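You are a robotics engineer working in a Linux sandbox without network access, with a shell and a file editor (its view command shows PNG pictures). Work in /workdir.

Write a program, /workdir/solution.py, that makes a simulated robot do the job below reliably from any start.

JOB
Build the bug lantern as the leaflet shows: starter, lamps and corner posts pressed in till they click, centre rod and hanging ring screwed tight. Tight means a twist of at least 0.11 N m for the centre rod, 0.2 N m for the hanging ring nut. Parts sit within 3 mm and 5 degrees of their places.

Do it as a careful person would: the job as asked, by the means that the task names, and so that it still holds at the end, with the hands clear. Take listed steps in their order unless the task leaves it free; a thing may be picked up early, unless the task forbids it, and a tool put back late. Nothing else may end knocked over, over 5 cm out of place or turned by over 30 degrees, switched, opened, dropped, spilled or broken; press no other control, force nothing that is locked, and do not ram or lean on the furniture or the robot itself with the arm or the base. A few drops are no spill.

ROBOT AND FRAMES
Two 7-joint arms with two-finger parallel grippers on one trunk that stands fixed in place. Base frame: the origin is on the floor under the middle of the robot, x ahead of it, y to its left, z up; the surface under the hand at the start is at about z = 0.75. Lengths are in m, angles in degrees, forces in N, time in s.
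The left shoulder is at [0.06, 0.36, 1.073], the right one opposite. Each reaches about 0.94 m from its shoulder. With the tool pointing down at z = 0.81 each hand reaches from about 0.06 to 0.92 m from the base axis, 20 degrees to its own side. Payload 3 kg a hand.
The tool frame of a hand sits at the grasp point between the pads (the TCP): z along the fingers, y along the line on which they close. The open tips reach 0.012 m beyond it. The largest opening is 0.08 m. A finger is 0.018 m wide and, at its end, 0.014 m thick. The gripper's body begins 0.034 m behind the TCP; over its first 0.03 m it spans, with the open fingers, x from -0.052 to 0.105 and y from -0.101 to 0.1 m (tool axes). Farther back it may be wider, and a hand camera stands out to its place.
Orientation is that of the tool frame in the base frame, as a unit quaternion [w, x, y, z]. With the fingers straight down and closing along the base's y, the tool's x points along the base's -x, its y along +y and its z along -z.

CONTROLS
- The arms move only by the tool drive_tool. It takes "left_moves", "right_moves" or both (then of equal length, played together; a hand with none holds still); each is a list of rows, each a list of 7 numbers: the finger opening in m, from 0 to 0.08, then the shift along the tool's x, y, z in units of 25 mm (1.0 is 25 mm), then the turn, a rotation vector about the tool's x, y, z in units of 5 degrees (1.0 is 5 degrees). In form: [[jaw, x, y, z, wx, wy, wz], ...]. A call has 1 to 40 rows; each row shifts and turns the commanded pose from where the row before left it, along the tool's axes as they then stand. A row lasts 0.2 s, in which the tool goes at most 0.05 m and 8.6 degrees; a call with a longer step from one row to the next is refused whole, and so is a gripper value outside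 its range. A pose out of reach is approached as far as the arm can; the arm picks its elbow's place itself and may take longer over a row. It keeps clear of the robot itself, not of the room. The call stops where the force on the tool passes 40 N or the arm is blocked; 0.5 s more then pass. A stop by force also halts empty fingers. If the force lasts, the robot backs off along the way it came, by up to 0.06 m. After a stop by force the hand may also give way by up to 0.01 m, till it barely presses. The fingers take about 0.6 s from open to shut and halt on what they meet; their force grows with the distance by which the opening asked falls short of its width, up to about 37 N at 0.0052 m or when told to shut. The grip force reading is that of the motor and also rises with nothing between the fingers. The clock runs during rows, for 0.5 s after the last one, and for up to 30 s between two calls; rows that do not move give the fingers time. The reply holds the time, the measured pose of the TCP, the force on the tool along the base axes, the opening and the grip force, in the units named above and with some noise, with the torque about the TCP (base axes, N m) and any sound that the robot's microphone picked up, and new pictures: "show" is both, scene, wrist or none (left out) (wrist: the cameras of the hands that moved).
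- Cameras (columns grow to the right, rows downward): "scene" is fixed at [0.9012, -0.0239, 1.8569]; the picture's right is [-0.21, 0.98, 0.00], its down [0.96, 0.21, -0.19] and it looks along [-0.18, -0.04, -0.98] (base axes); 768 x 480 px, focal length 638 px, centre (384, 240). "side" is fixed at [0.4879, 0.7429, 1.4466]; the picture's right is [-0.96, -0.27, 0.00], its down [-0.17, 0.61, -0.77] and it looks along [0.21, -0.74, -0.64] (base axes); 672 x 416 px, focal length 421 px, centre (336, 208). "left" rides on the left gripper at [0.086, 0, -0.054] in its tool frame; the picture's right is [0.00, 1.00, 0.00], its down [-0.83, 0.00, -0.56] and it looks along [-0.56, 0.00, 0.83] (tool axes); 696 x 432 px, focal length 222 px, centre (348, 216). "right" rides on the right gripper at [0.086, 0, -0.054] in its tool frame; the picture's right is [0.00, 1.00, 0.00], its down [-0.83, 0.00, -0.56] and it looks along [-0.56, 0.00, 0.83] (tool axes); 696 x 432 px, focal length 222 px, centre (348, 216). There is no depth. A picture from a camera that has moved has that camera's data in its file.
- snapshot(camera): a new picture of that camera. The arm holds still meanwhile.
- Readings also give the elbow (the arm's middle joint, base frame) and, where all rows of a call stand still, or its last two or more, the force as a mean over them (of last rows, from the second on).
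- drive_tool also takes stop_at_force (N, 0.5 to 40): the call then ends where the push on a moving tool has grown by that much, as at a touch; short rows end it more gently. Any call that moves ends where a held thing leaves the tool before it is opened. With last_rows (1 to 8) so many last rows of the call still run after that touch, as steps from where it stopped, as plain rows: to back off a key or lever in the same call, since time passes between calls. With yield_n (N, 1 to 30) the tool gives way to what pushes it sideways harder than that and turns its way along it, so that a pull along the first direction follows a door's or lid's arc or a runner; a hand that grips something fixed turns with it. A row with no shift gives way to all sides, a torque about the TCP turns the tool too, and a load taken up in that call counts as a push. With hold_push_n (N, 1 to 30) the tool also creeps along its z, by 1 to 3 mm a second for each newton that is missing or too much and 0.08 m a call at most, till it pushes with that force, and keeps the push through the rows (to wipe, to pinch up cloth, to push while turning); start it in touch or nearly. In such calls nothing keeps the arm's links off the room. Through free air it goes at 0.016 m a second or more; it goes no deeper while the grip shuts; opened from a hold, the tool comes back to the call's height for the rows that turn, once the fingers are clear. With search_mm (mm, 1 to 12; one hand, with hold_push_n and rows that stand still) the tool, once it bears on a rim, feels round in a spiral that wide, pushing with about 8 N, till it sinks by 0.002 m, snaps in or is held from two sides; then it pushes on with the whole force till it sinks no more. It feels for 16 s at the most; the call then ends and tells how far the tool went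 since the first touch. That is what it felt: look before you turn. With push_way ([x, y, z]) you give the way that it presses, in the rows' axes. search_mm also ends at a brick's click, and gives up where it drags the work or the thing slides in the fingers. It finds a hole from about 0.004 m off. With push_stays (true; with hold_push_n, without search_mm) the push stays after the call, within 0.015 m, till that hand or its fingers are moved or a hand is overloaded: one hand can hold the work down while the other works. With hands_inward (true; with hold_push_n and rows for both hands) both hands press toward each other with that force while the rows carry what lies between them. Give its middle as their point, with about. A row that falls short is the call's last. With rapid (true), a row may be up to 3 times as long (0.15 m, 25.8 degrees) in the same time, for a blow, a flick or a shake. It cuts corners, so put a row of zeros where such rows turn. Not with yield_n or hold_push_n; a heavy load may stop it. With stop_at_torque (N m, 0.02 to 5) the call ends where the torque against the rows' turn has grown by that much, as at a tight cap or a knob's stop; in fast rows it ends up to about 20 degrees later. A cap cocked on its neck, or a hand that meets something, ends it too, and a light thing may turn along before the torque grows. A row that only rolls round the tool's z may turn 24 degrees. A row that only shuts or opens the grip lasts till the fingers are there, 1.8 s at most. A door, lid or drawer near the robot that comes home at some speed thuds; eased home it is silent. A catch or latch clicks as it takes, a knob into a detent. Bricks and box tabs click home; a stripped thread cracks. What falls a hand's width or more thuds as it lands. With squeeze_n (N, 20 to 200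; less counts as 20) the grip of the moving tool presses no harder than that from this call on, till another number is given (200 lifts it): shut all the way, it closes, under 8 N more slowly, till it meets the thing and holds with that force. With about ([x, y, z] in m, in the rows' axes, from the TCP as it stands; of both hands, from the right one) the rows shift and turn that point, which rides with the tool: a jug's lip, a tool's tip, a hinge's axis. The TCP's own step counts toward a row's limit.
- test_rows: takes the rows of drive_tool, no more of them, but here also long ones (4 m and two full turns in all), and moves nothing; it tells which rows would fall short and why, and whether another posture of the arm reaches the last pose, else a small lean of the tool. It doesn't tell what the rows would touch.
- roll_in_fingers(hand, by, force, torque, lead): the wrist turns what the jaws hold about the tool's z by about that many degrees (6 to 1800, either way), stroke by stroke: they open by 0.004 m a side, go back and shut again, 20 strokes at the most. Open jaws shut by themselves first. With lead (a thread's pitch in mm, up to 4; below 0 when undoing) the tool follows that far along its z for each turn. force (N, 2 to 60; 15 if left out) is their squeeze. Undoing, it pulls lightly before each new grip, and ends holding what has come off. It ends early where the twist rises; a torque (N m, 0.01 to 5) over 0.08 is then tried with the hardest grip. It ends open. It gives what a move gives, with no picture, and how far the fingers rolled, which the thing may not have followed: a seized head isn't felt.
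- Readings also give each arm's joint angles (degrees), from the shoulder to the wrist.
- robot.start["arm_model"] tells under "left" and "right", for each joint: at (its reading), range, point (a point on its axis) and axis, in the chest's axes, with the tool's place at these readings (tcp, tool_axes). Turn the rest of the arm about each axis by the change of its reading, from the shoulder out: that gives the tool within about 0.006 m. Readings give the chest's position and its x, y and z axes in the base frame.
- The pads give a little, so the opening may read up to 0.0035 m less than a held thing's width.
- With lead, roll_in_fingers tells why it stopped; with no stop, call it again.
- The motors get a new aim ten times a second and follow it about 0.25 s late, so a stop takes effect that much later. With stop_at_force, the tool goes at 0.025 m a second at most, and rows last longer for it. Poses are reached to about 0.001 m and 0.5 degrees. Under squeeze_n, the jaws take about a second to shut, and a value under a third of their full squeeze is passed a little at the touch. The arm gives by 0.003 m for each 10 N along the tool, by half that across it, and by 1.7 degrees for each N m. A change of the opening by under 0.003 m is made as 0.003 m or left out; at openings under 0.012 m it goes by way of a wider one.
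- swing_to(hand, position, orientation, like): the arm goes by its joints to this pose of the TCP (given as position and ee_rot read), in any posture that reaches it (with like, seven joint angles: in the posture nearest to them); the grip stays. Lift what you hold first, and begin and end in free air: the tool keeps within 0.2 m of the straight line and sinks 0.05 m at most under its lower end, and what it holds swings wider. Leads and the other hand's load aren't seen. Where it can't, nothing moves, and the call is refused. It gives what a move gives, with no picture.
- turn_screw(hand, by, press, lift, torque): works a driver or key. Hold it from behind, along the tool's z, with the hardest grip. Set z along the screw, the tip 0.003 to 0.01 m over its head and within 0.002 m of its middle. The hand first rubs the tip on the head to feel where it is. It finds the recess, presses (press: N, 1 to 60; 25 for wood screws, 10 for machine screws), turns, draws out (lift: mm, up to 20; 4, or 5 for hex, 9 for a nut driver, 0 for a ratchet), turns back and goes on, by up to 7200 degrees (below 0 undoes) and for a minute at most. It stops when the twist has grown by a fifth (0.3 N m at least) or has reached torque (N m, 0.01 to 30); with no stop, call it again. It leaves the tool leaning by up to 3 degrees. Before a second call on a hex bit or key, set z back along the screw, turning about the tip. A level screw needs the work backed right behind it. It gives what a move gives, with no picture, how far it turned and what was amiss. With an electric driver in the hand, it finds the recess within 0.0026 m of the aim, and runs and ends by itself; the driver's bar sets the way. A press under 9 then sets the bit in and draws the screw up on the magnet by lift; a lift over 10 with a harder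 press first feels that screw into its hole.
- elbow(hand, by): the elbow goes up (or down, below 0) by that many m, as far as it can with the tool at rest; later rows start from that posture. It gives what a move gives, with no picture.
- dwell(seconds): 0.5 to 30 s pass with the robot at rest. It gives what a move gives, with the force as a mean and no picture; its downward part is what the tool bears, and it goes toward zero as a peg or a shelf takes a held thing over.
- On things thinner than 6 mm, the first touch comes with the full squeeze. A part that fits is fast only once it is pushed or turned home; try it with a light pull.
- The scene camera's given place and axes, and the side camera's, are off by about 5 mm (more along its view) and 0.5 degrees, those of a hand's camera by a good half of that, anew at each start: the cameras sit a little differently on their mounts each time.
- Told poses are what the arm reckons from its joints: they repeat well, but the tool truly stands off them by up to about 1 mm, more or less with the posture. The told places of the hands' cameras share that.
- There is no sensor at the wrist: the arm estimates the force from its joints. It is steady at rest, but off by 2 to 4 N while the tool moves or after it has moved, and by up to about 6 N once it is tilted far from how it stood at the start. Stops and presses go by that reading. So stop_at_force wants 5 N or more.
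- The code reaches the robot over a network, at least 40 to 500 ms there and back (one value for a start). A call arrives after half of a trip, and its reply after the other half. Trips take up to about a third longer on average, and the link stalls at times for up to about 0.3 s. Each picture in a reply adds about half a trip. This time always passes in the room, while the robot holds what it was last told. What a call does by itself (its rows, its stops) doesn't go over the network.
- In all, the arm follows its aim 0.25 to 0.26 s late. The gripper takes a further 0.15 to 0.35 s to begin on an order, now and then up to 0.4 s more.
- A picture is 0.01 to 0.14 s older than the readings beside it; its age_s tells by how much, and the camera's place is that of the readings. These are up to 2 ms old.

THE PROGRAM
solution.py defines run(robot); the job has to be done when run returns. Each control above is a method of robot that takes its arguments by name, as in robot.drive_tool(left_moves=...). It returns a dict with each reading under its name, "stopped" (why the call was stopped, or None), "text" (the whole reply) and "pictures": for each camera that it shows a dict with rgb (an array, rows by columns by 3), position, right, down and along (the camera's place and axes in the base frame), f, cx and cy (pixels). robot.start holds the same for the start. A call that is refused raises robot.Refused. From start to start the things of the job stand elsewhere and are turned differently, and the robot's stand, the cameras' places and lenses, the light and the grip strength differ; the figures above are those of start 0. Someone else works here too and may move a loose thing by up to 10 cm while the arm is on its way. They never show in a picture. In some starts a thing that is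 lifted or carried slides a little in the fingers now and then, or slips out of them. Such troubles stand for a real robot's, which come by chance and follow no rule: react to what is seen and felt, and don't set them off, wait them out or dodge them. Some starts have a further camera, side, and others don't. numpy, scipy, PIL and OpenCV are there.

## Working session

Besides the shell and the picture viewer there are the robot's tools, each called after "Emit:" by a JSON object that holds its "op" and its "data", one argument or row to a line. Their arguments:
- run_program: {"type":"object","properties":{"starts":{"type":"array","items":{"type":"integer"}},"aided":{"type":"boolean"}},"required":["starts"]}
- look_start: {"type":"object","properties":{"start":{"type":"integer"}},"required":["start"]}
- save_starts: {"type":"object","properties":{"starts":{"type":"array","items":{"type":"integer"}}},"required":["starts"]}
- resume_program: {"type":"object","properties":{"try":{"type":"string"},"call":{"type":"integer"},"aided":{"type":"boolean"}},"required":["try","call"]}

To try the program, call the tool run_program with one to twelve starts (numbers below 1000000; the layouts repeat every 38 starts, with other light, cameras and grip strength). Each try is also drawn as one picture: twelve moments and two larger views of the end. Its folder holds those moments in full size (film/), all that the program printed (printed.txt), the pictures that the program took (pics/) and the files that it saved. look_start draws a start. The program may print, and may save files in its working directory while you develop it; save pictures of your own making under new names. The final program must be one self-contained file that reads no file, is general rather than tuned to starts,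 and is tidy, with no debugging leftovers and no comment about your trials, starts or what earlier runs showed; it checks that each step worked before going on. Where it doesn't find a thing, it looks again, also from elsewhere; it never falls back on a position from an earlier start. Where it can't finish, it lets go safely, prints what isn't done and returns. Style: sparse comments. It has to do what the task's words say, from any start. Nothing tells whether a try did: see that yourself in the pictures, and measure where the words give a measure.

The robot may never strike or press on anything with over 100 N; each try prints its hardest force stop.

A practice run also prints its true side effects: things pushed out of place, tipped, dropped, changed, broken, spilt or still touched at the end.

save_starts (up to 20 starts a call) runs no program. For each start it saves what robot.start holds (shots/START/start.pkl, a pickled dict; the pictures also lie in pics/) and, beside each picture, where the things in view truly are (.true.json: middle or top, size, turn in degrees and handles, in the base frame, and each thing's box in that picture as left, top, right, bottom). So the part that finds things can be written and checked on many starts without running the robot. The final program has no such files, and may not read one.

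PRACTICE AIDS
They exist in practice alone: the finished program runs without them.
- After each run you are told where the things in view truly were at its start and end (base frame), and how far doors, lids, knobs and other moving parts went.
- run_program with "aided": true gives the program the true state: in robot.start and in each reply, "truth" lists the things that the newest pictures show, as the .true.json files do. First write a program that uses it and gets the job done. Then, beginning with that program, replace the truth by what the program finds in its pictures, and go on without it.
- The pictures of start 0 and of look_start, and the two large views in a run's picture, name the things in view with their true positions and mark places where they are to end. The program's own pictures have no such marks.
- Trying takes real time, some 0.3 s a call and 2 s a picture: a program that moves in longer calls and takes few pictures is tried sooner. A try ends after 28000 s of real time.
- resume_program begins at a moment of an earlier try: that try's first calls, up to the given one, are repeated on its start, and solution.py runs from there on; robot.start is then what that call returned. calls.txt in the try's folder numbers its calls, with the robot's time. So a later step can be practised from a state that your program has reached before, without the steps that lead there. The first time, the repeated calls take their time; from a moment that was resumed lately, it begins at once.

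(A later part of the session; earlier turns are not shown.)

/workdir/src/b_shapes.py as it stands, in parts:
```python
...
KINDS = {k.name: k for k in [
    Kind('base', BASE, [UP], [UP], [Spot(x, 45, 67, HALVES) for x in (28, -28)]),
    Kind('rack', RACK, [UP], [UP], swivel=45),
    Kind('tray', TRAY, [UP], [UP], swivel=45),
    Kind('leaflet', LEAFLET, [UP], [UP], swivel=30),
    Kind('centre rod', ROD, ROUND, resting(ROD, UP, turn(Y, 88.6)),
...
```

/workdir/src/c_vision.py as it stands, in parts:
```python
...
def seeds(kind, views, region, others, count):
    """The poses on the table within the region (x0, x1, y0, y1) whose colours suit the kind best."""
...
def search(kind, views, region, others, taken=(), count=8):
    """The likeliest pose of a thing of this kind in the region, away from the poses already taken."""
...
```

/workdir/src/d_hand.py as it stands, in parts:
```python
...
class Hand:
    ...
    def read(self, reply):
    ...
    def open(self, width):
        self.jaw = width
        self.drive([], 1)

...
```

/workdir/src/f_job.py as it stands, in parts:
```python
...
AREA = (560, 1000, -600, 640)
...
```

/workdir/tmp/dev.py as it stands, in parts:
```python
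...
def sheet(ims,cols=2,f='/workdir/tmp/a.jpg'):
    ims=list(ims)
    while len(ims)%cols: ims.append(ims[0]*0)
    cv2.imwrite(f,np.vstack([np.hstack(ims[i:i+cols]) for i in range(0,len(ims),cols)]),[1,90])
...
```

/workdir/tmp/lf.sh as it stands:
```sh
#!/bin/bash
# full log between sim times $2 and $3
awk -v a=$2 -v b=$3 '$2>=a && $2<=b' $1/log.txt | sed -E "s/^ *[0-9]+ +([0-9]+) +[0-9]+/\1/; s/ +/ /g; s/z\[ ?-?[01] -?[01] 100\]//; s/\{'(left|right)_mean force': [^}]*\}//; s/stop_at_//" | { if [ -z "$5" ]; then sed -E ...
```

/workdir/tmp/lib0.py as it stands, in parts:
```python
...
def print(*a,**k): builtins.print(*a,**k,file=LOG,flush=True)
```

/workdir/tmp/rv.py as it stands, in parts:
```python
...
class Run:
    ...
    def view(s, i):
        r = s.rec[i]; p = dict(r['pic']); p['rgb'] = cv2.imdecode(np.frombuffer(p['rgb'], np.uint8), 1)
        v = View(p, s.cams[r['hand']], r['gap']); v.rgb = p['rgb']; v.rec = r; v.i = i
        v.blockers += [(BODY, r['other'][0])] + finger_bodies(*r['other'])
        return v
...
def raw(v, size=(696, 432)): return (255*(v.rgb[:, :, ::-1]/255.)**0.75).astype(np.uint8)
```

```bash
cd /workdir; cat > tmp/t30.py <<'E'
exec(open('/workdir/tmp/rv.py').read())
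import resource, tracemalloc
def rss(): return resource.getrusage(resource.RUSAGE_SELF).ru_maxrss//1024
print('loaded',rss(),time.process_time())
R=Run('010_start304');print(len(R),rss())
V=[R.view(i) for i in range(6)];print(rss())
for v in V: v.tints
print('tints',rss(),time.process_time())
for n in ['base','rack','tray','roof','lamp']:
    t=time.process_time();s=seeds(KINDS[n],V,AREA,[],8);print(n,len(s),rss(),time.process_time()-t)
E
OMP_NUM_THREADS=1 python3 tmp/t30.py
```

```text
loaded 105 1.42918139
6 105
138
tints 205 1.976438993
base 99 310 2.068571779
rack 92 321 1.2762902729999999
tray 92 321 0.8810856959999995
roof 167 321 2.118607774999999
lamp 61 527 4.766649146999999
```

```bash
cd /workdir; for s in 305 309 326 332; do echo == $s; a=$(grep -m1 'PICK starter' runs/010_start$s/log.txt | awk '{print $2}'); b=$(grep -m1 'DONE starter' runs/010_start$s/log.txt | awk '{print $2}'); tmp/lf.sh runs/010_start$s $a $b 150 | grep -v ' view \|test\|watcher\|DONE centre' | awk '/PLACE/{p=1} p||/PICK st/' | grep -v 'refit' | awk '/ sight /{n++; if(n%2==0) next} {print}' | sed -E 's/ T \[[^]]*\]//; s/gap [0-9.\/]+//; s/stopped.*//' | head -42; done
```

```text
== 305
533 PICK starter right spot(0,31,w20.8) at [ 0. 0. 31.] along [-13. -22. -97.] x [-48. -84. 26.] skew 0 cost 8.1 lean 15 [ -1. 33. 5. 116. 11. 43. 33.
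549 PLACE starter right [ 0. -48. 30.] early 0 cost 6.2 lean 15 room 2.7 [ 50. 47. -8. 89. -14. 41. -93.]
559 #243 r drive 40 [598.5 108.8 840. ] F [-1.0, 2.0, 0.0]  
560 #244 r drive 2 [598.6 108. 839.8] F [-0.7, 1.7, -0.6]  
560 sight 0.85 [-1. 0. 0.1 -0. -1. 0. ] ERR [-0.4 1.7 -1.8] tilt 0.8/0 yaw 87.6/-173.0
560 line up [ -0.6 -2.2 -29.7] 1.2
564 #247 r drive 3 [598. 105.5 829.3] F [-1.2, 3.0, 0.1]  
566 #248 r drive 1 {'force': 6} [598.2 106.6 818. ] F [-0.9, 1.8, 0.4]  
567 #249 r drive 1 {'force': 6} [598.3 106.6 818. ] F [-1.6, 1.7, 0.5]  
567 lowered 8.3
569 #250 r drive 3 [599.1 106.9 828.2] F [-2.1, 3.0, 0.8]  
569 sight 0.84 [-0.2 -0. 0.2 -0. -0.3 0. ] ERR [-1.2 1.6 -2.4] tilt 0.5/1 yaw 88.3/-172.0
569 line up [ -1. -1.2 -18.4] 0.6
572 #253 r drive 3 [598. 106. 829.1] F [-1.4, 2.5, -0.4]  
574 #254 r drive 1 {'force': 6} [598.4 106.2 811. ] F [-0.1, -0.2, 1.5]  
574 lowered 1.4
576 #255 r drive 2 [598.5 106.3 810.9] F [-1.2, -1.8, 6.5]  
577 #256 r drive 2 [598.5 106.3 810.9] F [-3.1, -3.9, 12.2]  
578 #257 r drive 2 [598.5 106.3 810.8] F [-4.7, -5.9, 17.6]  
580 #258 r drive 2 [598.5 106.3 810.7] F [-6.6, -8.2, 23.7]  
581 #259 r drive 2 [598.5 106.4 810.7] F [-7.8, -9.7, 27.3]  
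582 #260 r drive 2 [598.3 106. 809.9] F [-10.7, -11.0, 30.3]  {'heard': 'snap'}
584 #261 r drive 1 [598.3 105.9 809.9] F [-0.3, 0.5, -0.4]  
585 #262 r drive 1 [598.3 105.9 809.8] F [-0.9, 1.8, -0.5]  
587 #263 r drive 4 [598.9 106.3 855.2] F [-1.4, 2.4, -1.0]  
587 DONE starter q 0.81 [-0.4 -0.4 2.1 1.1 -0.4 -0.7] ERR [-1.1 1.4 -1.8] tilt 0.0/0 yaw 88.5/-172.0
587 PICK lamp right spot(0,67,w27) at [-8.8 -0. 66.7] along [ 87. 0. -50.] x [-50. 0. -87.] skew 0 cost 13.9 lean 32 [ -11. 48. 10. 113. 5. -11. -197.
== 309
494 PICK starter right spot(0,31,w20.8) at [ 0. 0. 31.] along [-22. -13. -97.] x [-84. -48. 26.] skew 0 cost 9.7 lean 15 [ 6. 36. 3. 111. 7. 47. 22.]
509 PLACE starter right [ 0. -48. 30.] early 0 cost 7.4 lean 15 room 3.4 [ 50. 55. -7. 75. -12. 48. -95.]
515 #238 l drive 24 [ 541. 569.8 1041.4] F [0.5, 0.2, -1.1]  
524 #239 r drive 40 [615.3 150.7 916.4] F [1.1, 0.2, 1.6]  
526 #240 r drive 4 [615.5 151.4 841.7] F [0.2, 1.1, 0.8]  
531 #241 l drive 17 [547.2 349.2 948.9] F [0.2, 2.3, -1.4]  
531 sight 0.84 [-1.5 0. -0.2 -0. -0.7 0. ] ERR [-0.9 0.8 -0.7] tilt 0.7/0 yaw 118.3/162.0
531 line up [ -0.4 -0.2 -31.1] 0.6
535 #244 r drive 3 [614.6 150.8 829.9] F [0.2, -0.3, 1.4]  
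537 #245 r drive 1 {'force': 6} [614.8 151.4 817.8] F [0.5, -0.6, 0.9]  
538 #246 r drive 1 {'force': 6} [614.6 151.5 817.8] F [1.2, -1.0, 0.2]  
538 lowered 7.2
540 #247 r drive 3 [614.4 151.9 830.3] F [0.9, -0.6, 0.9]  
540 sight 0.85 [ 0.3 -0. -0.2 -0.1 -0.6 -0.1] ERR [-0.8 0.2 -1.2] tilt 0.6/1 yaw 118.3/162.0
540 line up [ 0.7 -0.8 -19.6] 0.5
544 #250 r drive 3 [614.6 150.8 829.3] F [0.7, -0.5, 0.5]  
546 #251 r drive 1 {'force': 6} [614.9 151.7 811.7] F [-0.3, 0.1, 1.3]  
546 lowered 1.4
548 #252 r drive 2 [615. 151.7 811.5] F [-1.8, -1.5, 6.1]  
549 #253 r drive 2 [615.1 151.7 811.4] F [-3.5, -3.6, 11.4]  
550 #254 r drive 2 [615.2 151.7 811.3] F [-4.8, -5.1, 15.0]  
552 #255 r drive 2 [614.9 151.2 810.5] F [-6.5, -9.4, 19.9]  {'heard': 'snap'}
553 #256 r drive 1 [614.9 151.1 810.5] F [-1.0, -2.7, 2.1]  
555 #257 r drive 1 [614.7 152.3 810.3] F [-0.8, 0.3, 0.9]  
557 #258 r drive 4 [614.4 151.8 855.4] F [0.0, -0.1, 0.6]  
557 DONE starter q 0.86 [ 0.2 -0.1 0.3 -0. -0.4 -0.6] ERR [-1. 0.4 -0.8] tilt 0.2/0 yaw 118.3/162.0
557 PICK lamp right spot(0,91,w27) at [-0. 0. 91.] along [-50. -0. -87.] x [ 87. -0. -50.] skew 0 cost 8.8 lean 30 [ 1. 65. 13. 58. 19. 42. -69.]
== 326
614 PICK starter right spot(0,31,w20.8) at [ 0. -0. 31.] along [-43. 25. -87.] x [-75. 43. 50.] skew 0 cost 9.2 lean 30 [-30. 38. 23. 117. 40. 22. 71.
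632 PLACE starter right [ 0. -48. 30.] early 0 cost 6.9 lean 30 room 2.1 [15. 69. 11. 49. 20. 69. 71.]
638 #238 r drive 23 [750.1 -5.7 840.8] F [-2.6, 0.2, 3.4]  
638 sight 0.81 [ 0.7 -0. 0.5 -0.1 -0.6 -0. ] ERR [ 0.1 -1.6 -1.6] tilt 0.6/0 yaw -29.9/60.0
638 line up [ 0.3 -0.2 -31.9] 0.6
642 #241 r drive 3 [750.5 -5.4 828.3] F [-2.4, 0.4, 2.2]  
644 #242 r drive 1 {'force': 6} [750.8 -6.7 816.9] F [-1.7, 1.1, 3.0]  
646 #243 r drive 1 {'force': 6} [750.9 -6.6 810.6] F [-4.2, 1.6, 2.8]  
646 lowered 1.9
648 #244 r drive 2 [750.9 -6.6 810.6] F [-4.3, 2.6, 7.3]  
650 #245 r drive 2 [750.9 -6.6 810.6] F [-6.5, 1.8, 12.5]  
651 #246 r drive 2 [750.9 -6.6 810.6] F [-8.5, 1.1, 18.2]  
653 #247 r drive 2 [751. -6.6 810.5] F [-10.6, 0.4, 23.5]  
654 #248 r drive 2 [751. -6.6 810.5] F [-13.0, -0.5, 28.4]  
656 #249 r drive 2 [751. -6.6 810.5] F [-15.1, -1.3, 33.0]  
657 #250 r drive 2 [751.1 -6.6 810.5] F [-16.9, -2.0, 38.0]  
658 #251 r drive 1 [750.8 -6.7 810.6] F [-3.1, 3.4, 4.1]  
658 NO CLICK
661 #252 r drive 1 [750.9 -6.8 810.6] F [-2.7, -0.6, 2.7]  
662 #253 r drive 3 [751. -8.4 855.4] F [-0.1, 0.0, 2.1]  
662 DONE starter q 0.80 [-0. -0.1 0.9 -0.2 0.4 0.1] ERR [ 0.3 -1.8 -2.5] tilt 0.0/0 yaw -29.9/59.0
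662 PICK lamp right spot(0,91,w27) at [-0. 0. 91.] along [ 0. -0. -100.] x [100. 0. -0.] skew 0 cost 4.5 lean 0 [-2. 54. 0. 70. 0. 57. 80.]
== 332
485 PICK starter right spot(0,31,w20.8) at [ 0. 0. 31.] along [-22. -13. -97.] x [-84. -48. 26.] skew 0 cost 7.6 lean 15 [-4. 42. -1. 98. -2. 54. -7.]
505 PLACE starter right [ 0. -48. 30.] early 0 cost 5.3 lean 15 room 3.3 [ 39. 59. -6. 67. -11. 56. -80.]
513 #200 r drive 31 [703.1 42.5 840.3] F [2.6, -2.1, 0.1]  
513 sight 0.84 [ 1.2 -0.1 -0.1 -0.3 -1.1 -0. ] ERR [ 0.6 1. -1.2] tilt 1.4/1 yaw 92.4/116.0
513 line up [ -0.5 1.1 -30.8] 1.4
517 #203 r drive 3 [703.1 44.1 828.6] F [2.7, 0.1, -0.3]  
520 #204 r drive 1 {'force': 6} [703.1 43.8 816.6] F [2.4, -1.5, -1.5]  
521 #205 r drive 1 {'force': 6} [703.2 44. 817.4] F [2.3, -1.7, -0.8]  
521 lowered 8.1
523 #206 r drive 3 [704.1 43.1 828.4] F [2.0, -3.3, -2.6]  
523 sight 0.87 [-0.1 -0. 0.1 -0.1 -0.3 0. ] ERR [ 1. 1.8 -1.6] tilt 0.3/1 yaw 92.2/116.0
523 line up [ -1.4 0.2 -18.4] 0.4
528 #209 r drive 3 [702.2 43.4 828.8] F [2.4, -3.7, -2.6]  
530 #210 r drive 1 {'force': 6} [703. 44. 817.1] F [0.7, -1.1, -0.5]  
532 #211 r drive 1 {'force': 6} [703.1 44.2 817.2] F [0.2, -1.0, -0.1]  
532 lowered 7.8
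534 #212 r drive 3 [704.6 43.4 828.3] F [1.4, -1.4, -0.5]  
534 sight 0.86 [-0. 0. -0. -0. -0.1 0. ] ERR [ 0.3 1.7 -1.2] tilt 0.4/1 yaw 91.8/116.0
534 line up [ -1.7 0.1 -18.8] 0.3
538 #215 r drive 3 [703.3 43.3 828.5] F [2.2, -2.6, -0.5]  
541 #216 r drive 1 {'force': 6} [703.8 43.4 817.7] F [-0.2, -0.5, -0.8]  
542 #217 r drive 1 {'force': 6} [703.7 43.6 817.6] F [-0.2, -0.2, -0.8]  
542 lowered 8.3
544 #218 r drive 3 [705.7 43.1 828.5] F [1.4, -1.7, -2.1]  
544 sight 0.85 [-0. -0. -0. 0. 0. 0.] ERR [ 0.5 1.5 -1.4] tilt 0.4/1 yaw 91.7/115.0
544 line up [ -2.9 0.4 -18.7] 0.3
549 #221 r drive 3 [703.7 43.3 828.5] F [2.8, -1.4, -1.9]  
549 sight 0.85 [ 0.1 0. -0.1 0. -0.1 0. ] ERR [ 0.3 1.7 -1.5] tilt 0.5/1 yaw 92.2/116.0
549 line up [ -0.6 0.2 -18.6] 0.3
554 #224 r drive 3 [702.7 43.6 828.9] F [0.4, -1.7, -2.1]  
556 #225 r drive 1 {'force': 6} [702.6 43.8 810.6] F [0.7, -2.1, -1.3]  
556 lowered 1.5
558 #226 r drive 2 [703. 44.2 810.5] F [-0.5, -3.1, 3.5]  
559 #227 r drive 2 [702.9 44.1 810.5] F [-1.2, -3.3, 8.3]  
561 #228 r drive 2 [702.9 44.1 810.4] F [-4.1, -5.4, 14.0]  
563 #229 r drive 2 [703. 44.1 810.4] F [-5.2, -6.5, 16.9]  
565 #230 r drive 2 [703. 44.2 810.3] F [-7.6, -8.3, 22.0]  
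566 #231 r drive 2 [703. 44.2 810.2] F [-10.0, -10.0, 27.2]  
568 #232 r drive 2 [703. 43.8 809.2] F [-14.6, -14.0, 31.6]  {'heard': 'snap'}
569 #233 r drive 1 [702.9 43.6 809.2] F [0.1, -2.7, -1.3]  
572 #234 r drive 1 [703. 43.6 809.6] F [0.6, -1.7, -2.6]  
573 #235 r drive 3 [702.6 43.6 855.2] F [1.2, -0.3, -0.6]  
```

```bash
cd /workdir; for s in 305 309 326 332; do echo == $s; grep -A1 ' roll_ ' runs/010_start$s/log.txt | sed -E 's/ +/ /g; s/q \[[^]]*\]//; s/F \[[^]]*\]//' | cut -c1-330 | grep -v '^--'; grep 'STROKE' runs/010_start$s/log.txt | awk '{printf "%s:%s/%s ", $5,$7,$10}'; echo; done; grep -h 'roll_' runs/00[3-9]*/log.txt runs/00[3-9]*/printed.txt 2>/dev/null | sed -E 's/ +/ /g; s/q \[[^]]*\]//; s/F \[[^]]*\]//' | cut -c1-300 | head
```

```text
== 305
 1779 528 111 #229 r roll_ 0 {'by': 90, 'force': 60, 'torque': 0.15, 'lead': 1} [646.1 105. 912.1]   T [-0.16, -0.08, -0.1] gap 12.5/0 {'stopped': None, 'right_mean force': [-0.89, 1.28, -0.59], 'fingers rolled': 90.0, 'strokes': 3}
 1779 528 111 
1:179.6/-0.060 2:179.7/0.010 3:179.6/-0.030 4:179.9/-0.050 5:179.8/0.060 6:179.9/0.010 7:180.0/-0.010 8:179.6/-0.170 9:180.0/-0.230 10:179.4/-0.120 11:179.9/-0.220 12:143.7/-0.030 12:36.2/-0.010 13:5.6/0.040 13:174.7/-0.050 14:8.0/0.030 14:40.4/-0.010 14:4.8/-0.010 14:110.9/0.010 14:2.2/0.010 14:13.7/-0.030 15:9.8/0.030 15:5.1/0.020 
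== 309
 1671 488 107 #224 l roll_ 0 {'by': 90, 'force': 60, 'torque': 0.15, 'lead': 1} [661. 149.6 913. ]   T [-0.12, 0.19, 0.06] gap 12.5/0 {'stopped': None, 'left_mean force': [-0.5, 1.49, 0.22], 'fingers rolled': 90.0, 'strokes': 4}
 1671 488 107 
10029 3619 679 #1666 l roll_ 0 {'by': 90, 'force': 60, 'torque': 0.26, 'lead': 1} [666.1 158.5 979.4]   T [-0.03, 0.0, 0.15] gap 11.4/0 the twist at the wrist rose to the torque asked for {'stopped': 'the twist at the wrist rose to the torque asked for', 'left_mean force': [0.08, -0.31, -0.21], 'fingers rolled': 2.0, 'strokes': 
10029 3619 679 the twist at the wrist rose to the torque asked for
1:179.5/0.010 2:179.6/0.020 3:179.5/0.030 4:179.6/0.010 5:180.0/-0.060 6:179.9/0.000 7:180.0/0.120 8:179.7/0.010 9:179.9/-0.040 10:180.0/-0.040 11:179.9/0.060 12:179.9/-0.050 13:76.4/0.010 13:103.7/-0.050 14:40.6/0.020 14:115.8/0.040 14:23.6/-0.030 15:16.2/0.000 15:164.0/-0.010 16:179.9/0.060 1:179.5/0.090 2:179.8/0.120 3:179.9/-0.120 4:180.0/0.080 5:179.6/0.100 6:179.5/-0.030 7:179.9/0.030 8:179.9/0.200 9:180.0/-0.020 10:179.7/0.070 11:179.9/0.040 12:179.9/0.060 13:75.0/0.010 13:3.2/-0.110 13:16.4/-0.110 13:4.9/-0.060 
== 326
 1930 608 147 #224 r roll_ 0 {'by': 90, 'force': 60, 'torque': 0.15, 'lead': 1} [702.1 -5.5 912.8]   T [0.12, -0.04, 0.0] gap 12.4/0 the twist at the wrist rose to the torque asked for {'stopped': 'the twist at the wrist rose to the torque asked for', 'right_mean force': [-1.08, -0.16, 1.42], 'fingers rolled': 2.0, 'strokes': 2}
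 1930 608 147 the twist at the wrist rose to the torque asked for
1:179.6/-0.010 2:179.6/0.040 3:180.0/0.040 4:179.7/0.090 5:179.8/0.000 6:179.8/-0.010 7:179.6/-0.080 8:180.0/0.000 9:179.8/0.100 10:179.7/-0.150 11:179.8/-0.050 12:106.7/-0.010 12:21.1/-0.050 12:6.6/0.110 12:14.5/-0.010 
== 332
 1597 478 101 #186 r roll_ 0 {'by': 90, 'force': 60, 'torque': 0.15, 'lead': 1} [704.8 -6.3 913.6]   T [0.13, 0.16, -0.01] gap 12.4/0 the twist at the wrist rose to the torque asked for {'stopped': 'the twist at the wrist rose to the torque asked for', 'right_mean force': [1.82, -1.32, 0.74], 'fingers rolled': 17.0, 'strokes': 2
 1597 478 101 the twist at the wrist rose to the torque asked for
1:179.9/0.020 2:179.9/0.010 3:179.6/0.090 4:179.6/0.030 5:179.6/0.030 6:179.8/-0.040 7:179.9/0.000 8:180.0/-0.040 9:179.8/0.090 10:55.7/-0.040 10:124.6/-0.040 11:60.8/-0.020 11:68.7/-0.010 11:50.8/0.040 12:179.7/0.010 13:17.6/0.010 13:3.7/-0.010 13:28.0/-0.070 
roll_in_fingers {'by': 360, 'lead': 1.0, 'torque': 0.14, 'force': 20}
roll_in_fingers {'by': 1080, 'lead': 1.0, 'torque': 0.14, 'force': 20}
roll_in_fingers {'by': 1080, 'lead': 1.0, 'torque': 0.14, 'force': 20}
roll_in_fingers {'by': 1080, 'lead': 1.0, 'torque': 0.14, 'force': 20}
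```

```bash
cd /workdir; a=$(grep 'STROKE' runs/010_start332/log.txt | sed -n 9p | awk '{print $2}');  b=$(grep 'STROKE' runs/010_start332/log.txt | sed -n 15p | awk '{print $2}'); tmp/lf.sh runs/010_start332 $a $b 200 q | sed -E 's/q \[.* (-?[0-9]+)\] F/j7 \1 F/' | grep -v view | cut -c1-150 | head -50
```

```text
338 #122 r drive 3 [705.2 -5.8 914.8] j7 83 F [0.4, -2.3, -0.7] T [0.17, 0.23, 0.04] gap 13.7/0 
338 STROKE 9 turned 179.8 False twist 0.090
340 #123 r drive 1 [705.2 -5.8 914.8] j7 83 F [0.6, -2.3, -0.8] T [0.16, 0.22, 0.04] gap 13.7/0 
343 #124 r drive 8 [704.2 -5.1 914.3] j7 -85 F [0.4, -1.6, 0.1] T [0.08, 0.02, -0.1] gap 13.7/0 
345 #125 r drive 1 [706.5 -7.2 913.9] j7 -84 F [0.3, -3.4, -1.0] T [0.31, 0.21, 0.08] gap 13.7/0 
347 #126 r drive 1 [706.3 -7. 914.3] j7 -84 F [-0.4, -4.0, -0.4] T [0.23, 0.23, -0.05] gap 5.7/40 
349 #127 r drive 8 {'torque': 0.15} [704.8 -7.3 914. ] j7 -32 F [1.4, -3.5, -0.7] T [0.36, 0.34, 0.0] gap 5.7/41 stopped in row 3 (right hand): the to
351 #128 r drive 3 [704.8 -7.3 914. ] j7 -32 F [1.3, -3.0, -0.7] T [0.33, 0.32, -0.01] gap 5.7/40 
353 #129 r drive 1 [704.8 -7.3 913.9] j7 -32 F [1.9, -2.0, -0.7] T [0.31, 0.34, 0.01] gap 13.7/0 
355 #130 r drive 3 [704.8 -7.3 914. ] j7 -32 F [1.8, -2.0, -0.8] T [0.3, 0.35, 0.03] gap 13.7/0 
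355 STROKE 10 turned 55.7 True twist -0.040
357 #131 r drive 1 [704.8 -7.3 914. ] j7 -32 F [1.7, -2.0, -0.7] T [0.3, 0.33, 0.0] gap 5.7/40 
360 #132 r drive 6 {'torque': 0.15} [704.4 -5. 913.8] j7 83 F [1.8, 3.6, -2.0] T [0.15, 0.15, -0.02] gap 5.7/40 
362 #133 r drive 3 [704.4 -4.9 913.7] j7 83 F [1.9, 3.5, -1.8] T [0.18, 0.14, -0.03] gap 5.7/40 
365 #134 r drive 1 [704.6 -4.8 913.7] j7 84 F [1.3, -2.0, -1.2] T [0.2, 0.11, 0.01] gap 13.7/0 
367 #135 r drive 3 [704.6 -4.8 913.6] j7 84 F [1.2, -2.0, -1.2] T [0.18, 0.1, 0.01] gap 13.7/0 
367 STROKE 10 turned 124.6 False twist -0.040
368 #136 r drive 1 [704.6 -4.8 913.6] j7 84 F [1.3, -2.1, -1.3] T [0.21, 0.1, 0.01] gap 13.7/0 
371 #137 r drive 8 [705. -7. 914.] j7 -84 F [0.1, -1.0, -0.8] T [0.02, -0.04, 0.01] gap 13.7/0 
373 #138 r drive 1 [705.6 -6.5 913.8] j7 -85 F [0.8, -1.7, -0.1] T [0.2, 0.0, 0.0] gap 13.7/0 
375 #139 r drive 1 [705.7 -6.4 914. ] j7 -85 F [0.7, -1.2, -0.5] T [0.14, -0.05, -0.05] gap 5.7/40 
377 #140 r drive 8 {'torque': 0.15} [704.9 -6.4 913.5] j7 -28 F [-0.2, -1.0, -0.1] T [0.16, 0.07, -0.01] gap 5.7/40 stopped in row 4 (right hand): the
379 #141 r drive 3 [704.9 -6.4 913.5] j7 -28 F [0.0, -0.8, -0.5] T [0.13, 0.07, -0.03] gap 5.7/40 
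381 #142 r drive 1 [704.9 -6.5 913.5] j7 -28 F [0.1, -1.1, -0.6] T [0.14, 0.07, -0.02] gap 13.7/0 
383 #143 r drive 3 [704.9 -6.4 913.5] j7 -28 F [0.2, -1.1, -0.6] T [0.15, 0.08, -0.01] gap 13.7/0 
383 STROKE 11 turned 60.8 True twist -0.020
385 #144 r drive 1 [704.9 -6.4 913.5] j7 -28 F [0.0, -1.1, -0.5] T [0.11, 0.06, -0.03] gap 5.7/40 
388 #145 r drive 6 {'torque': 0.15} [704.4 -5.7 913.4] j7 36 F [0.1, -1.5, -0.9] T [0.07, 0.01, 0.0] gap 5.7/40 stopped in row 4 (right hand): the tor
390 #146 r drive 3 [704.3 -5.7 913.4] j7 36 F [0.4, -1.5, -0.8] T [0.06, 0.02, -0.01] gap 5.7/40 
392 #147 r drive 1 [704.3 -5.7 913.4] j7 36 F [1.0, -1.4, -0.9] T [0.09, 0.02, 0.01] gap 13.7/0 
394 #148 r drive 3 [704.3 -5.7 913.4] j7 36 F [0.9, -1.5, -0.7] T [0.09, 0.04, 0.0] gap 13.7/0 
394 STROKE 11 turned 68.7 True twist -0.010
396 #149 r drive 1 [704.3 -5.7 913.4] j7 36 F [0.9, -1.6, -0.9] T [0.09, 0.02, 0.0] gap 5.7/39 
398 #150 r drive 3 {'torque': 0.15} [704.6 -5.3 913.3] j7 84 F [6.0, 1.2, -0.4] T [0.06, 0.45, 0.06] gap 5.7/40 
400 #151 r drive 3 [704.6 -5.3 913.3] j7 84 F [6.1, 1.1, -0.5] T [0.07, 0.47, 0.05] gap 5.7/41 
402 #152 r drive 1 [704.6 -5.3 913.3] j7 83 F [3.8, -1.0, -0.6] T [0.11, 0.42, 0.03] gap 13.7/0 
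404 #153 r drive 3 [704.6 -5.4 913.3] j7 83 F [3.8, -0.9, -0.6] T [0.1, 0.42, 0.01] gap 13.7/0 
404 STROKE 11 turned 50.8 False twist 0.040
406 #154 r drive 1 [704.6 -5.3 913.3] j7 83 F [3.9, -1.1, -0.6] T [0.12, 0.43, 0.04] gap 13.7/0 
409 #155 r drive 8 [704. -4.9 913.7] j7 -84 F [1.4, -1.3, -0.1] T [0.15, 0.07, -0.01] gap 13.7/0 
410 #156 r drive 1 [706.1 -6.3 912.3] j7 -84 F [1.2, -2.0, -0.6] T [0.01, 0.11, 0.0] gap 13.7/0 
412 #157 r drive 1 [706. -6.8 912.3] j7 -84 F [2.6, -1.2, 0.0] T [0.0, 0.08, 0.01] gap 5.7/40 
416 #158 r drive 8 {'torque': 0.15} [705.9 -6.2 911.9] j7 84 F [0.2, -1.3, -1.3] T [0.2, 0.18, 0.1] gap 5.5/40 
418 #159 r drive 3 [705.9 -6.2 911.9] j7 84 F [-0.8, -1.1, -1.3] T [0.13, 0.16, 0.07] gap 5.5/40 
420 #160 r drive 1 [706.4 -6.7 912.6] j7 84 F [1.8, -1.5, -0.3] T [0.13, 0.18, 0.06] gap 13.4/0 
422 #161 r drive 3 [706.4 -6.6 912.6] j7 84 F [1.7, -1.5, -0.5] T [0.13, 0.18, 0.06] gap 13.4/0 
422 STROKE 12 turned 179.7 False twist 0.010
422 SCREW height 30.6 q 0.65 ERR [1.7 1.1 0.6] tilt 0.1/0 yaw -177.7/70.0 base ERR [ 0.8 0.4 -1.7] tilt 0.1/0 yaw -177.8/-178.0
```

```bash
cd /workdir; for d in runs/00[3-9]*; do grep -B1 -H roll_ $d/calls.txt | cut -c1-100; done | head -30; grep -h -A3 'roll_in_fingers' runs/00[3-7]*/log.txt runs/00[3-7]*/printed.txt 2>/dev/null | cut -c1-420 | head -24; grep -A1 -B1 roll_ runs/010_start305/calls.txt
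```

```text
runs/009_start3/calls.txt-19 29.2 s snapshot
runs/009_start3/calls.txt:20 56.7 s roll_in_fingers
runs/009_start3/calls.txt-21 57.0 s snapshot
runs/009_start3/calls.txt:22 116.6 s roll_in_fingers
runs/009_start3/calls.txt-23 116.9 s snapshot
runs/009_start3/calls.txt:24 176.9 s roll_in_fingers
runs/009_start3/calls.txt-25 177.3 s snapshot
runs/009_start3/calls.txt:26 246.5 s roll_in_fingers
228 510.2 s drive_tool
229 528.2 s roll_in_fingers
230 529.0 s snapshotgrep: runs/003_start3/calls.txt: No such file or directory
```

```bash
cd /workdir; grep -A4 'roll_in_fingers' runs/009_start3/log.txt runs/009_start3/printed.txt 2>/dev/null | cut -c1-520 | sed -E 's/runs.009_start3.//' | head -24
```

```text
log.txt:roll_in_fingers {'by': 360, 'lead': 1.0, 'torque': 0.14, 'force': 20}
log.txt-w255 t56.7 r [0.693  0.0552 0.9137]  F [0.8, -0.1, -0.6] T [-0.03, -0.06, -0.16] gap 0.0126 0.1  {'fingers rolled': 360.0, 'strokes': 3}
log.txt-[([0.693, 0.055, 0.865], 1.0, 0)]
log.txt-[([0.693, 0.055, 0.773], -92.0, 0)]
log.txt:roll_in_fingers {'by': 1080, 'lead': 1.0, 'torque': 0.14, 'force': 20}
log.txt-w510 t116.6 r [0.6929 0.0555 0.9119]  F [1.0, -0.6, -0.1] T [0.12, 0.08, -0.28] gap 0.0126 0.0  {'fingers rolled': 970.0, 'strokes': 6}
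log.txt-[([0.693, 0.055, 0.863], 119.0, 0)]
log.txt-[([0.693, 0.055, 0.773], -92.0, 0)]
log.txt:roll_in_fingers {'by': 1080, 'lead': 1.0, 'torque': 0.14, 'force': 20}
log.txt-w811 t176.9 r [0.6939 0.0535 0.9088]  F [0.1, 0.3, 0.1] T [-0.04, -0.19, -0.18] gap 0.0126 0.0  {'fingers rolled': 900.0, 'strokes': 6}
log.txt-[([0.693, 0.055, 0.86], 19.0, 0)]
log.txt-[([0.693, 0.055, 0.773], -92.0, 0)]
log.txt:roll_in_fingers {'by': 1080, 'lead': 1.0, 'torque': 0.14, 'force': 20}
log.txt-w1082 t246.5 r [0.6926 0.0553 0.9092]  F [1.8, -1.1, 0.1] T [0.24, 0.12, 0.04] gap 0.0126 0.1  {'fingers rolled': 900.0, 'strokes': 6}
log.txt-[([0.693, 0.055, 0.86], 17.0, 0)]
log.txt-[([0.693, 0.055, 0.773], -92.0, 0)]
log.txt-w1088 t248.5 r [0.6926 0.0553 0.9091] err [ 0.   0.  -0.1] 0.00 F [2.0, -1.2, 0.0] T [0.24, 0.14, 0.03] gap 0.0056 44.2  
```

```bash
cd /workdir; cat > tmp/t31.py <<'E'
exec(open('/workdir/tmp/rv.py').read())
ims=[]
for s in (326,305):
    R=Run(f'010_start{s}')
    ims+=[raw(R.view(i)) for i in (3,4)]
sheet(ims,2)
E
OMP_NUM_THREADS=1 python3 tmp/t31.py; for s in 305 309 326 332; do grep -m7 'seek' runs/010_start$s/log.txt | sed -E 's/ +/ /g' | cut -c1-100; done
```

```text
 20 0 7 seek base 1.23 [716.7 93.8 750.7] z[ 1 0 100] yaw -91.9 ERR [ 0.9 -0.2 -0.3] tilt 0.7/0 yaw 
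 644 65 43 seek base 0.99 [716.9 94.3 749.7] z[ -1 1 100] yaw -92.0 ERR [ 0.8 0.4 -1.3] tilt 0.5/0 y
 667 65 55 seek rack 1.15 [710.7 379.6 750. ] z[ 0 0 100] yaw 0.0 
 671 65 59 seek tray 0.21 [ 739. -240.6 752. ] z[ 1 0 100] yaw -44.0 
 758 126 63 seek tray 0.88 [ 699.9 -177. 750.1] z[ -2 1 100] yaw -0.2 
 766 126 71 seek leaflet 0.30 [890.7 129. 752.1] z[ -1 -4 100] yaw 4.3 
 772 126 77 seek roof 1.48 [ 658.1 -122.1 753.8] z[ 1 0 100] yaw 0.1 ERR [ 1.2 1.8 -0.2] tilt 0.4/0 
 17 0 6 seek base 1.15 [736. 155.4 747.7] z[ 2 0 100] yaw -83.3 ERR [ 0.5 -1.5 -3.3] tilt 1.3/0 yaw 
 625 32 44 seek base 1.06 [735.7 156.2 748.9] z[ 1 0 100] yaw -83.6 ERR [-0.1 -0.7 -2.1] tilt 0.7/0 
 637 32 56 seek rack 0.78 [721. 429.5 749.1] z[ 1 0 100] yaw 0.1 
 641 32 60 seek tray 0.17 [ 772.6 -160.3 752.6] z[ -1 1 100] yaw -41.1 
 693 65 64 seek tray 0.86 [ 707.4 -128.6 751.2] z[ -1 -1 100] yaw 0.1 
 701 65 71 seek leaflet 0.61 [915.9 191.2 750.3] z[ -3 -1 100] yaw 8.9 
 706 65 76 seek roof 1.16 [684.1 -61.3 755.4] z[ 1 -2 100] yaw -179.9 ERR [-0.7 0.3 1.4] tilt 1.3/0 
 18 0 7 seek base 1.18 [726. -9.6 749.7] z[ 1 0 100] yaw 84.9 ERR [-0.9 -0.6 -1.3] tilt 0.4/0 yaw 84
 635 67 42 seek base 1.11 [726.9 -9.7 749. ] z[ -1 0 100] yaw 85.1 ERR [-0.4 -0.6 -2. ] tilt 0.6/0 y
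 657 67 54 seek rack 1.13 [759.9 280. 749.5] z[ 0 0 100] yaw -0.2 
 665 67 56 seek tray 0.14 [ 791.3 -352.4 750.9] z[ 2 0 100] yaw -43.3 
 752 132 60 seek tray 0.00 
 817 168 64 seek tray 0.00 
 830 174 68 seek base 1.16 [726.2 -9.5 749.6] z[ 0 0 100] yaw 84.9 ERR [-0.8 -0.6 -1.4] tilt 0.3/0 y
 22 0 7 seek base 1.21 [728.1 1.1 750.8] z[ 1 -1 100] yaw -168.0 ERR [-0.6 1. -0.2] tilt 0.8/0 yaw -
 644 70 48 seek base 1.14 [728.7 0.5 750.6] z[ 1 0 100] yaw -168.0 ERR [-0.1 0.6 -0.4] tilt 0.3/0 ya
 662 70 59 seek rack 1.23 [760.1 279.5 750.1] z[ 0 0 100] yaw 0.0 
 665 70 61 seek tray 0.82 [ 758.3 -289.4 751.7] z[ 0 -1 100] yaw 0.7 
 673 70 68 seek leaflet 0.21 [902.9 -43.4 752.4] z[ 1 -1 100] yaw 28.7 
 678 70 73 seek roof 1.18 [ 733.9 -223.3 753.2] z[ -1 0 100] yaw -89.2 ERR [ 1.8 1.7 -0.8] tilt 0.4/
 687 70 80 seek lamp 1.44 [ 924.6 -340.2 758. ] z[ 5 100 -3] yaw -118.2 ERR [ 2.2 2.3 -1.4] tilt 91.
```

View /workdir/tmp/a.jpg

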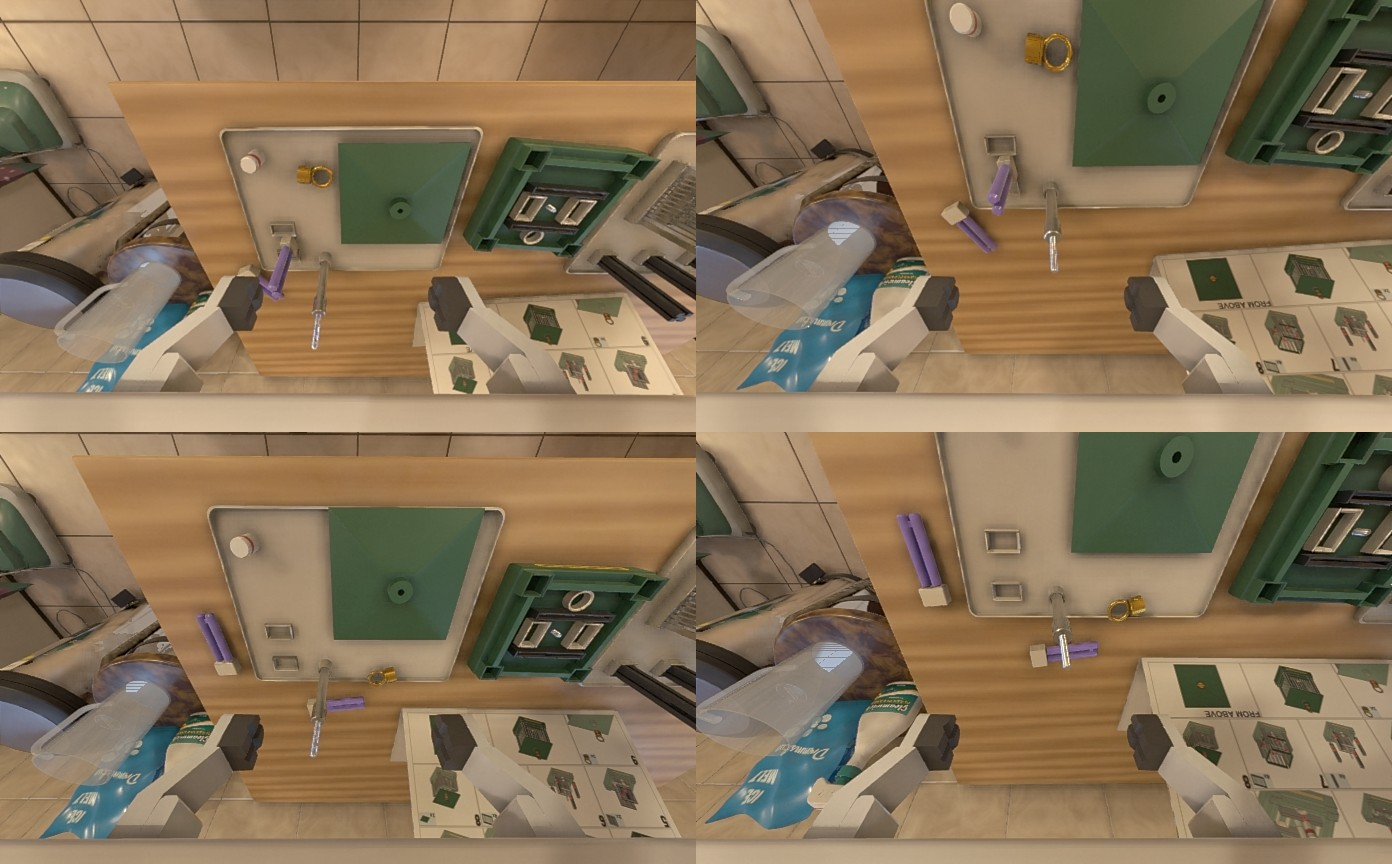

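```bash
cd /workdir; cat > tmp/t32.py <<'E'
import re,numpy as np
np.set_printoptions(precision=1,suppress=True,linewidth=200)
for s in (305,309,326,332):
    L=open(f'/workdir/runs/010_start{s}/log.txt').read().splitlines()
    name=None
    for i,l in enumerate(L):
        if 'PLACE' in l: name=' '.join(l.split()[4:6]);lean=re.search(r'lean (\d+)',l)[1]
        if 'lowered' in l: idle=np.array(eval(re.search(r'F (\[.*?\])',L[i-1])[1]));j=i
        if "'snap'" in l or 'NO CLICK' in l:
            k=i if 'snap' in l else i-2
            F=[np.array(eval(re.search(r'F (\[.*?\])',x)[1]))-idle for x in L[j+1:k+1] if ' F ' in x]
            z=[float(re.search(r'([\d.]+) *\] q',x)[1]) for x in L[j-1:k+1] if ' F ' in x]
            print(s,name,'lean',lean,'NOCLICK' if k!=i else '',len(F),F[-2] if len(F)>1 else '',F[-1] if F else '', 'dz %.1f'%(z[0]-z[-1]), L[j].split()[-1])
E
python3 tmp/t32.py
```

```text
305 starter right lean 15  6 [-7.7 -9.5 25.8] [-10.6 -10.8  28.8] dz 1.1 1.4
305 lamp right lean 46  3 [-2.6 -0.9 12.8] [-5.8  0.4 18.4] dz 1.5 2.7
305 lamp right lean 0  5 [-3.1 -1.6 19.2] [-7.5 -7.8 24.8] dz 1.7 2.3
305 corner post lean 0  3 [-1.4  0.4  9.9] [ 0.3  1.  13.4] dz 1.3 0.5
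305 corner post lean 0  4 [-3.8  0.4 14.5] [-7.2  4.1 18.3] dz 1.4 0.9
305 corner post lean 0  3 [-2.3  2.  13.1] [-4.6  3.9 17.3] dz 1.1 0.5
305 corner post lean 0  3 [-2.   1.6 11.5] [-7.8  5.  18.3] dz 1.2 1.0
309 starter right lean 15  4 [-4.5 -5.2 13.7] [-6.2 -9.5 18.6] dz 1.2 1.4
309 lamp right lean 30  4 [-1.6 -0.4 14.5] [-0.8  4.5 17.2] dz 1.3 2.6
309 corner post lean 0  4 [-3.3  1.  15.7] [-2.2  1.8 19.2] dz 1.6 -0.2
309 corner post lean 0  6 [-0.1  1.2 19.9] [-6.6  3.2 25.8] dz 1.1 -0.5
309 corner post lean 0  4 [-1.4 -0.1 18.6] [-8.5 -0.7 23.6] dz 1.7 1.0
309 corner post lean 0  3 [-1.1 -0.5 11.1] [-7.3  0.9 15.6] dz 1.4 1.0
326 starter right lean 30 NOCLICK 7 [-10.9  -2.9  30.2] [-12.7  -3.6  35.2] dz 0.1 1.9
326 lamp right lean 0  6 [-4.1 -1.4 23.9] [-11.1  -3.9  27.4] dz 1.3 2.9
326 lamp right lean 60  4 [-2.4  0.3 17.1] [-1.   7.8 18.4] dz 2.0 3.5
326 corner post lean 0  7 [-4.4  2.5 25.1] [-6.9  0.9 28.8] dz 1.5 -0.0
326 corner post lean 15  6 [-2.5  2.6 20.2] [-6.2  4.6 22.9] dz 1.4 0.5
326 corner post lean 0  5 [-2.8  1.1 21.2] [-10.2   5.3  27.4] dz 1.5 0.1
326 corner post lean 15  5 [-2.7  2.4 18.6] [-8.3  7.4 23.7] dz 1.1 0.3
332 starter right lean 15  7 [-10.7  -7.9  28.5] [-15.3 -11.9  32.9] dz 1.4 1.5
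332 lamp right lean 0  4 [-2.1 -2.3 13.5] [-4.4 -5.3 16.4] dz 1.0 2.6
332 lamp right lean 45  66 [ 2.4 -0.9 -1.9] [ 0.2 -2.1 -4.3] dz 25.1 2.6
332 corner post lean 0  4 [-4.1  1.5 14.2] [-5.   2.3 16.9] dz 1.2 0.7
332 corner post lean 0  7 [-4.6  2.1 27.1] [-11.8   8.6  33.9] dz 1.6 0.4
332 corner post lean 15  4 [-2.3  3.6 11.8] [-5.4  4.6 15.2] dz 1.2 0.8
332 corner post lean 0  6 [-3.5  3.2 25.9] [-10.2   8.1  31.7] dz 1.7 0.6
```

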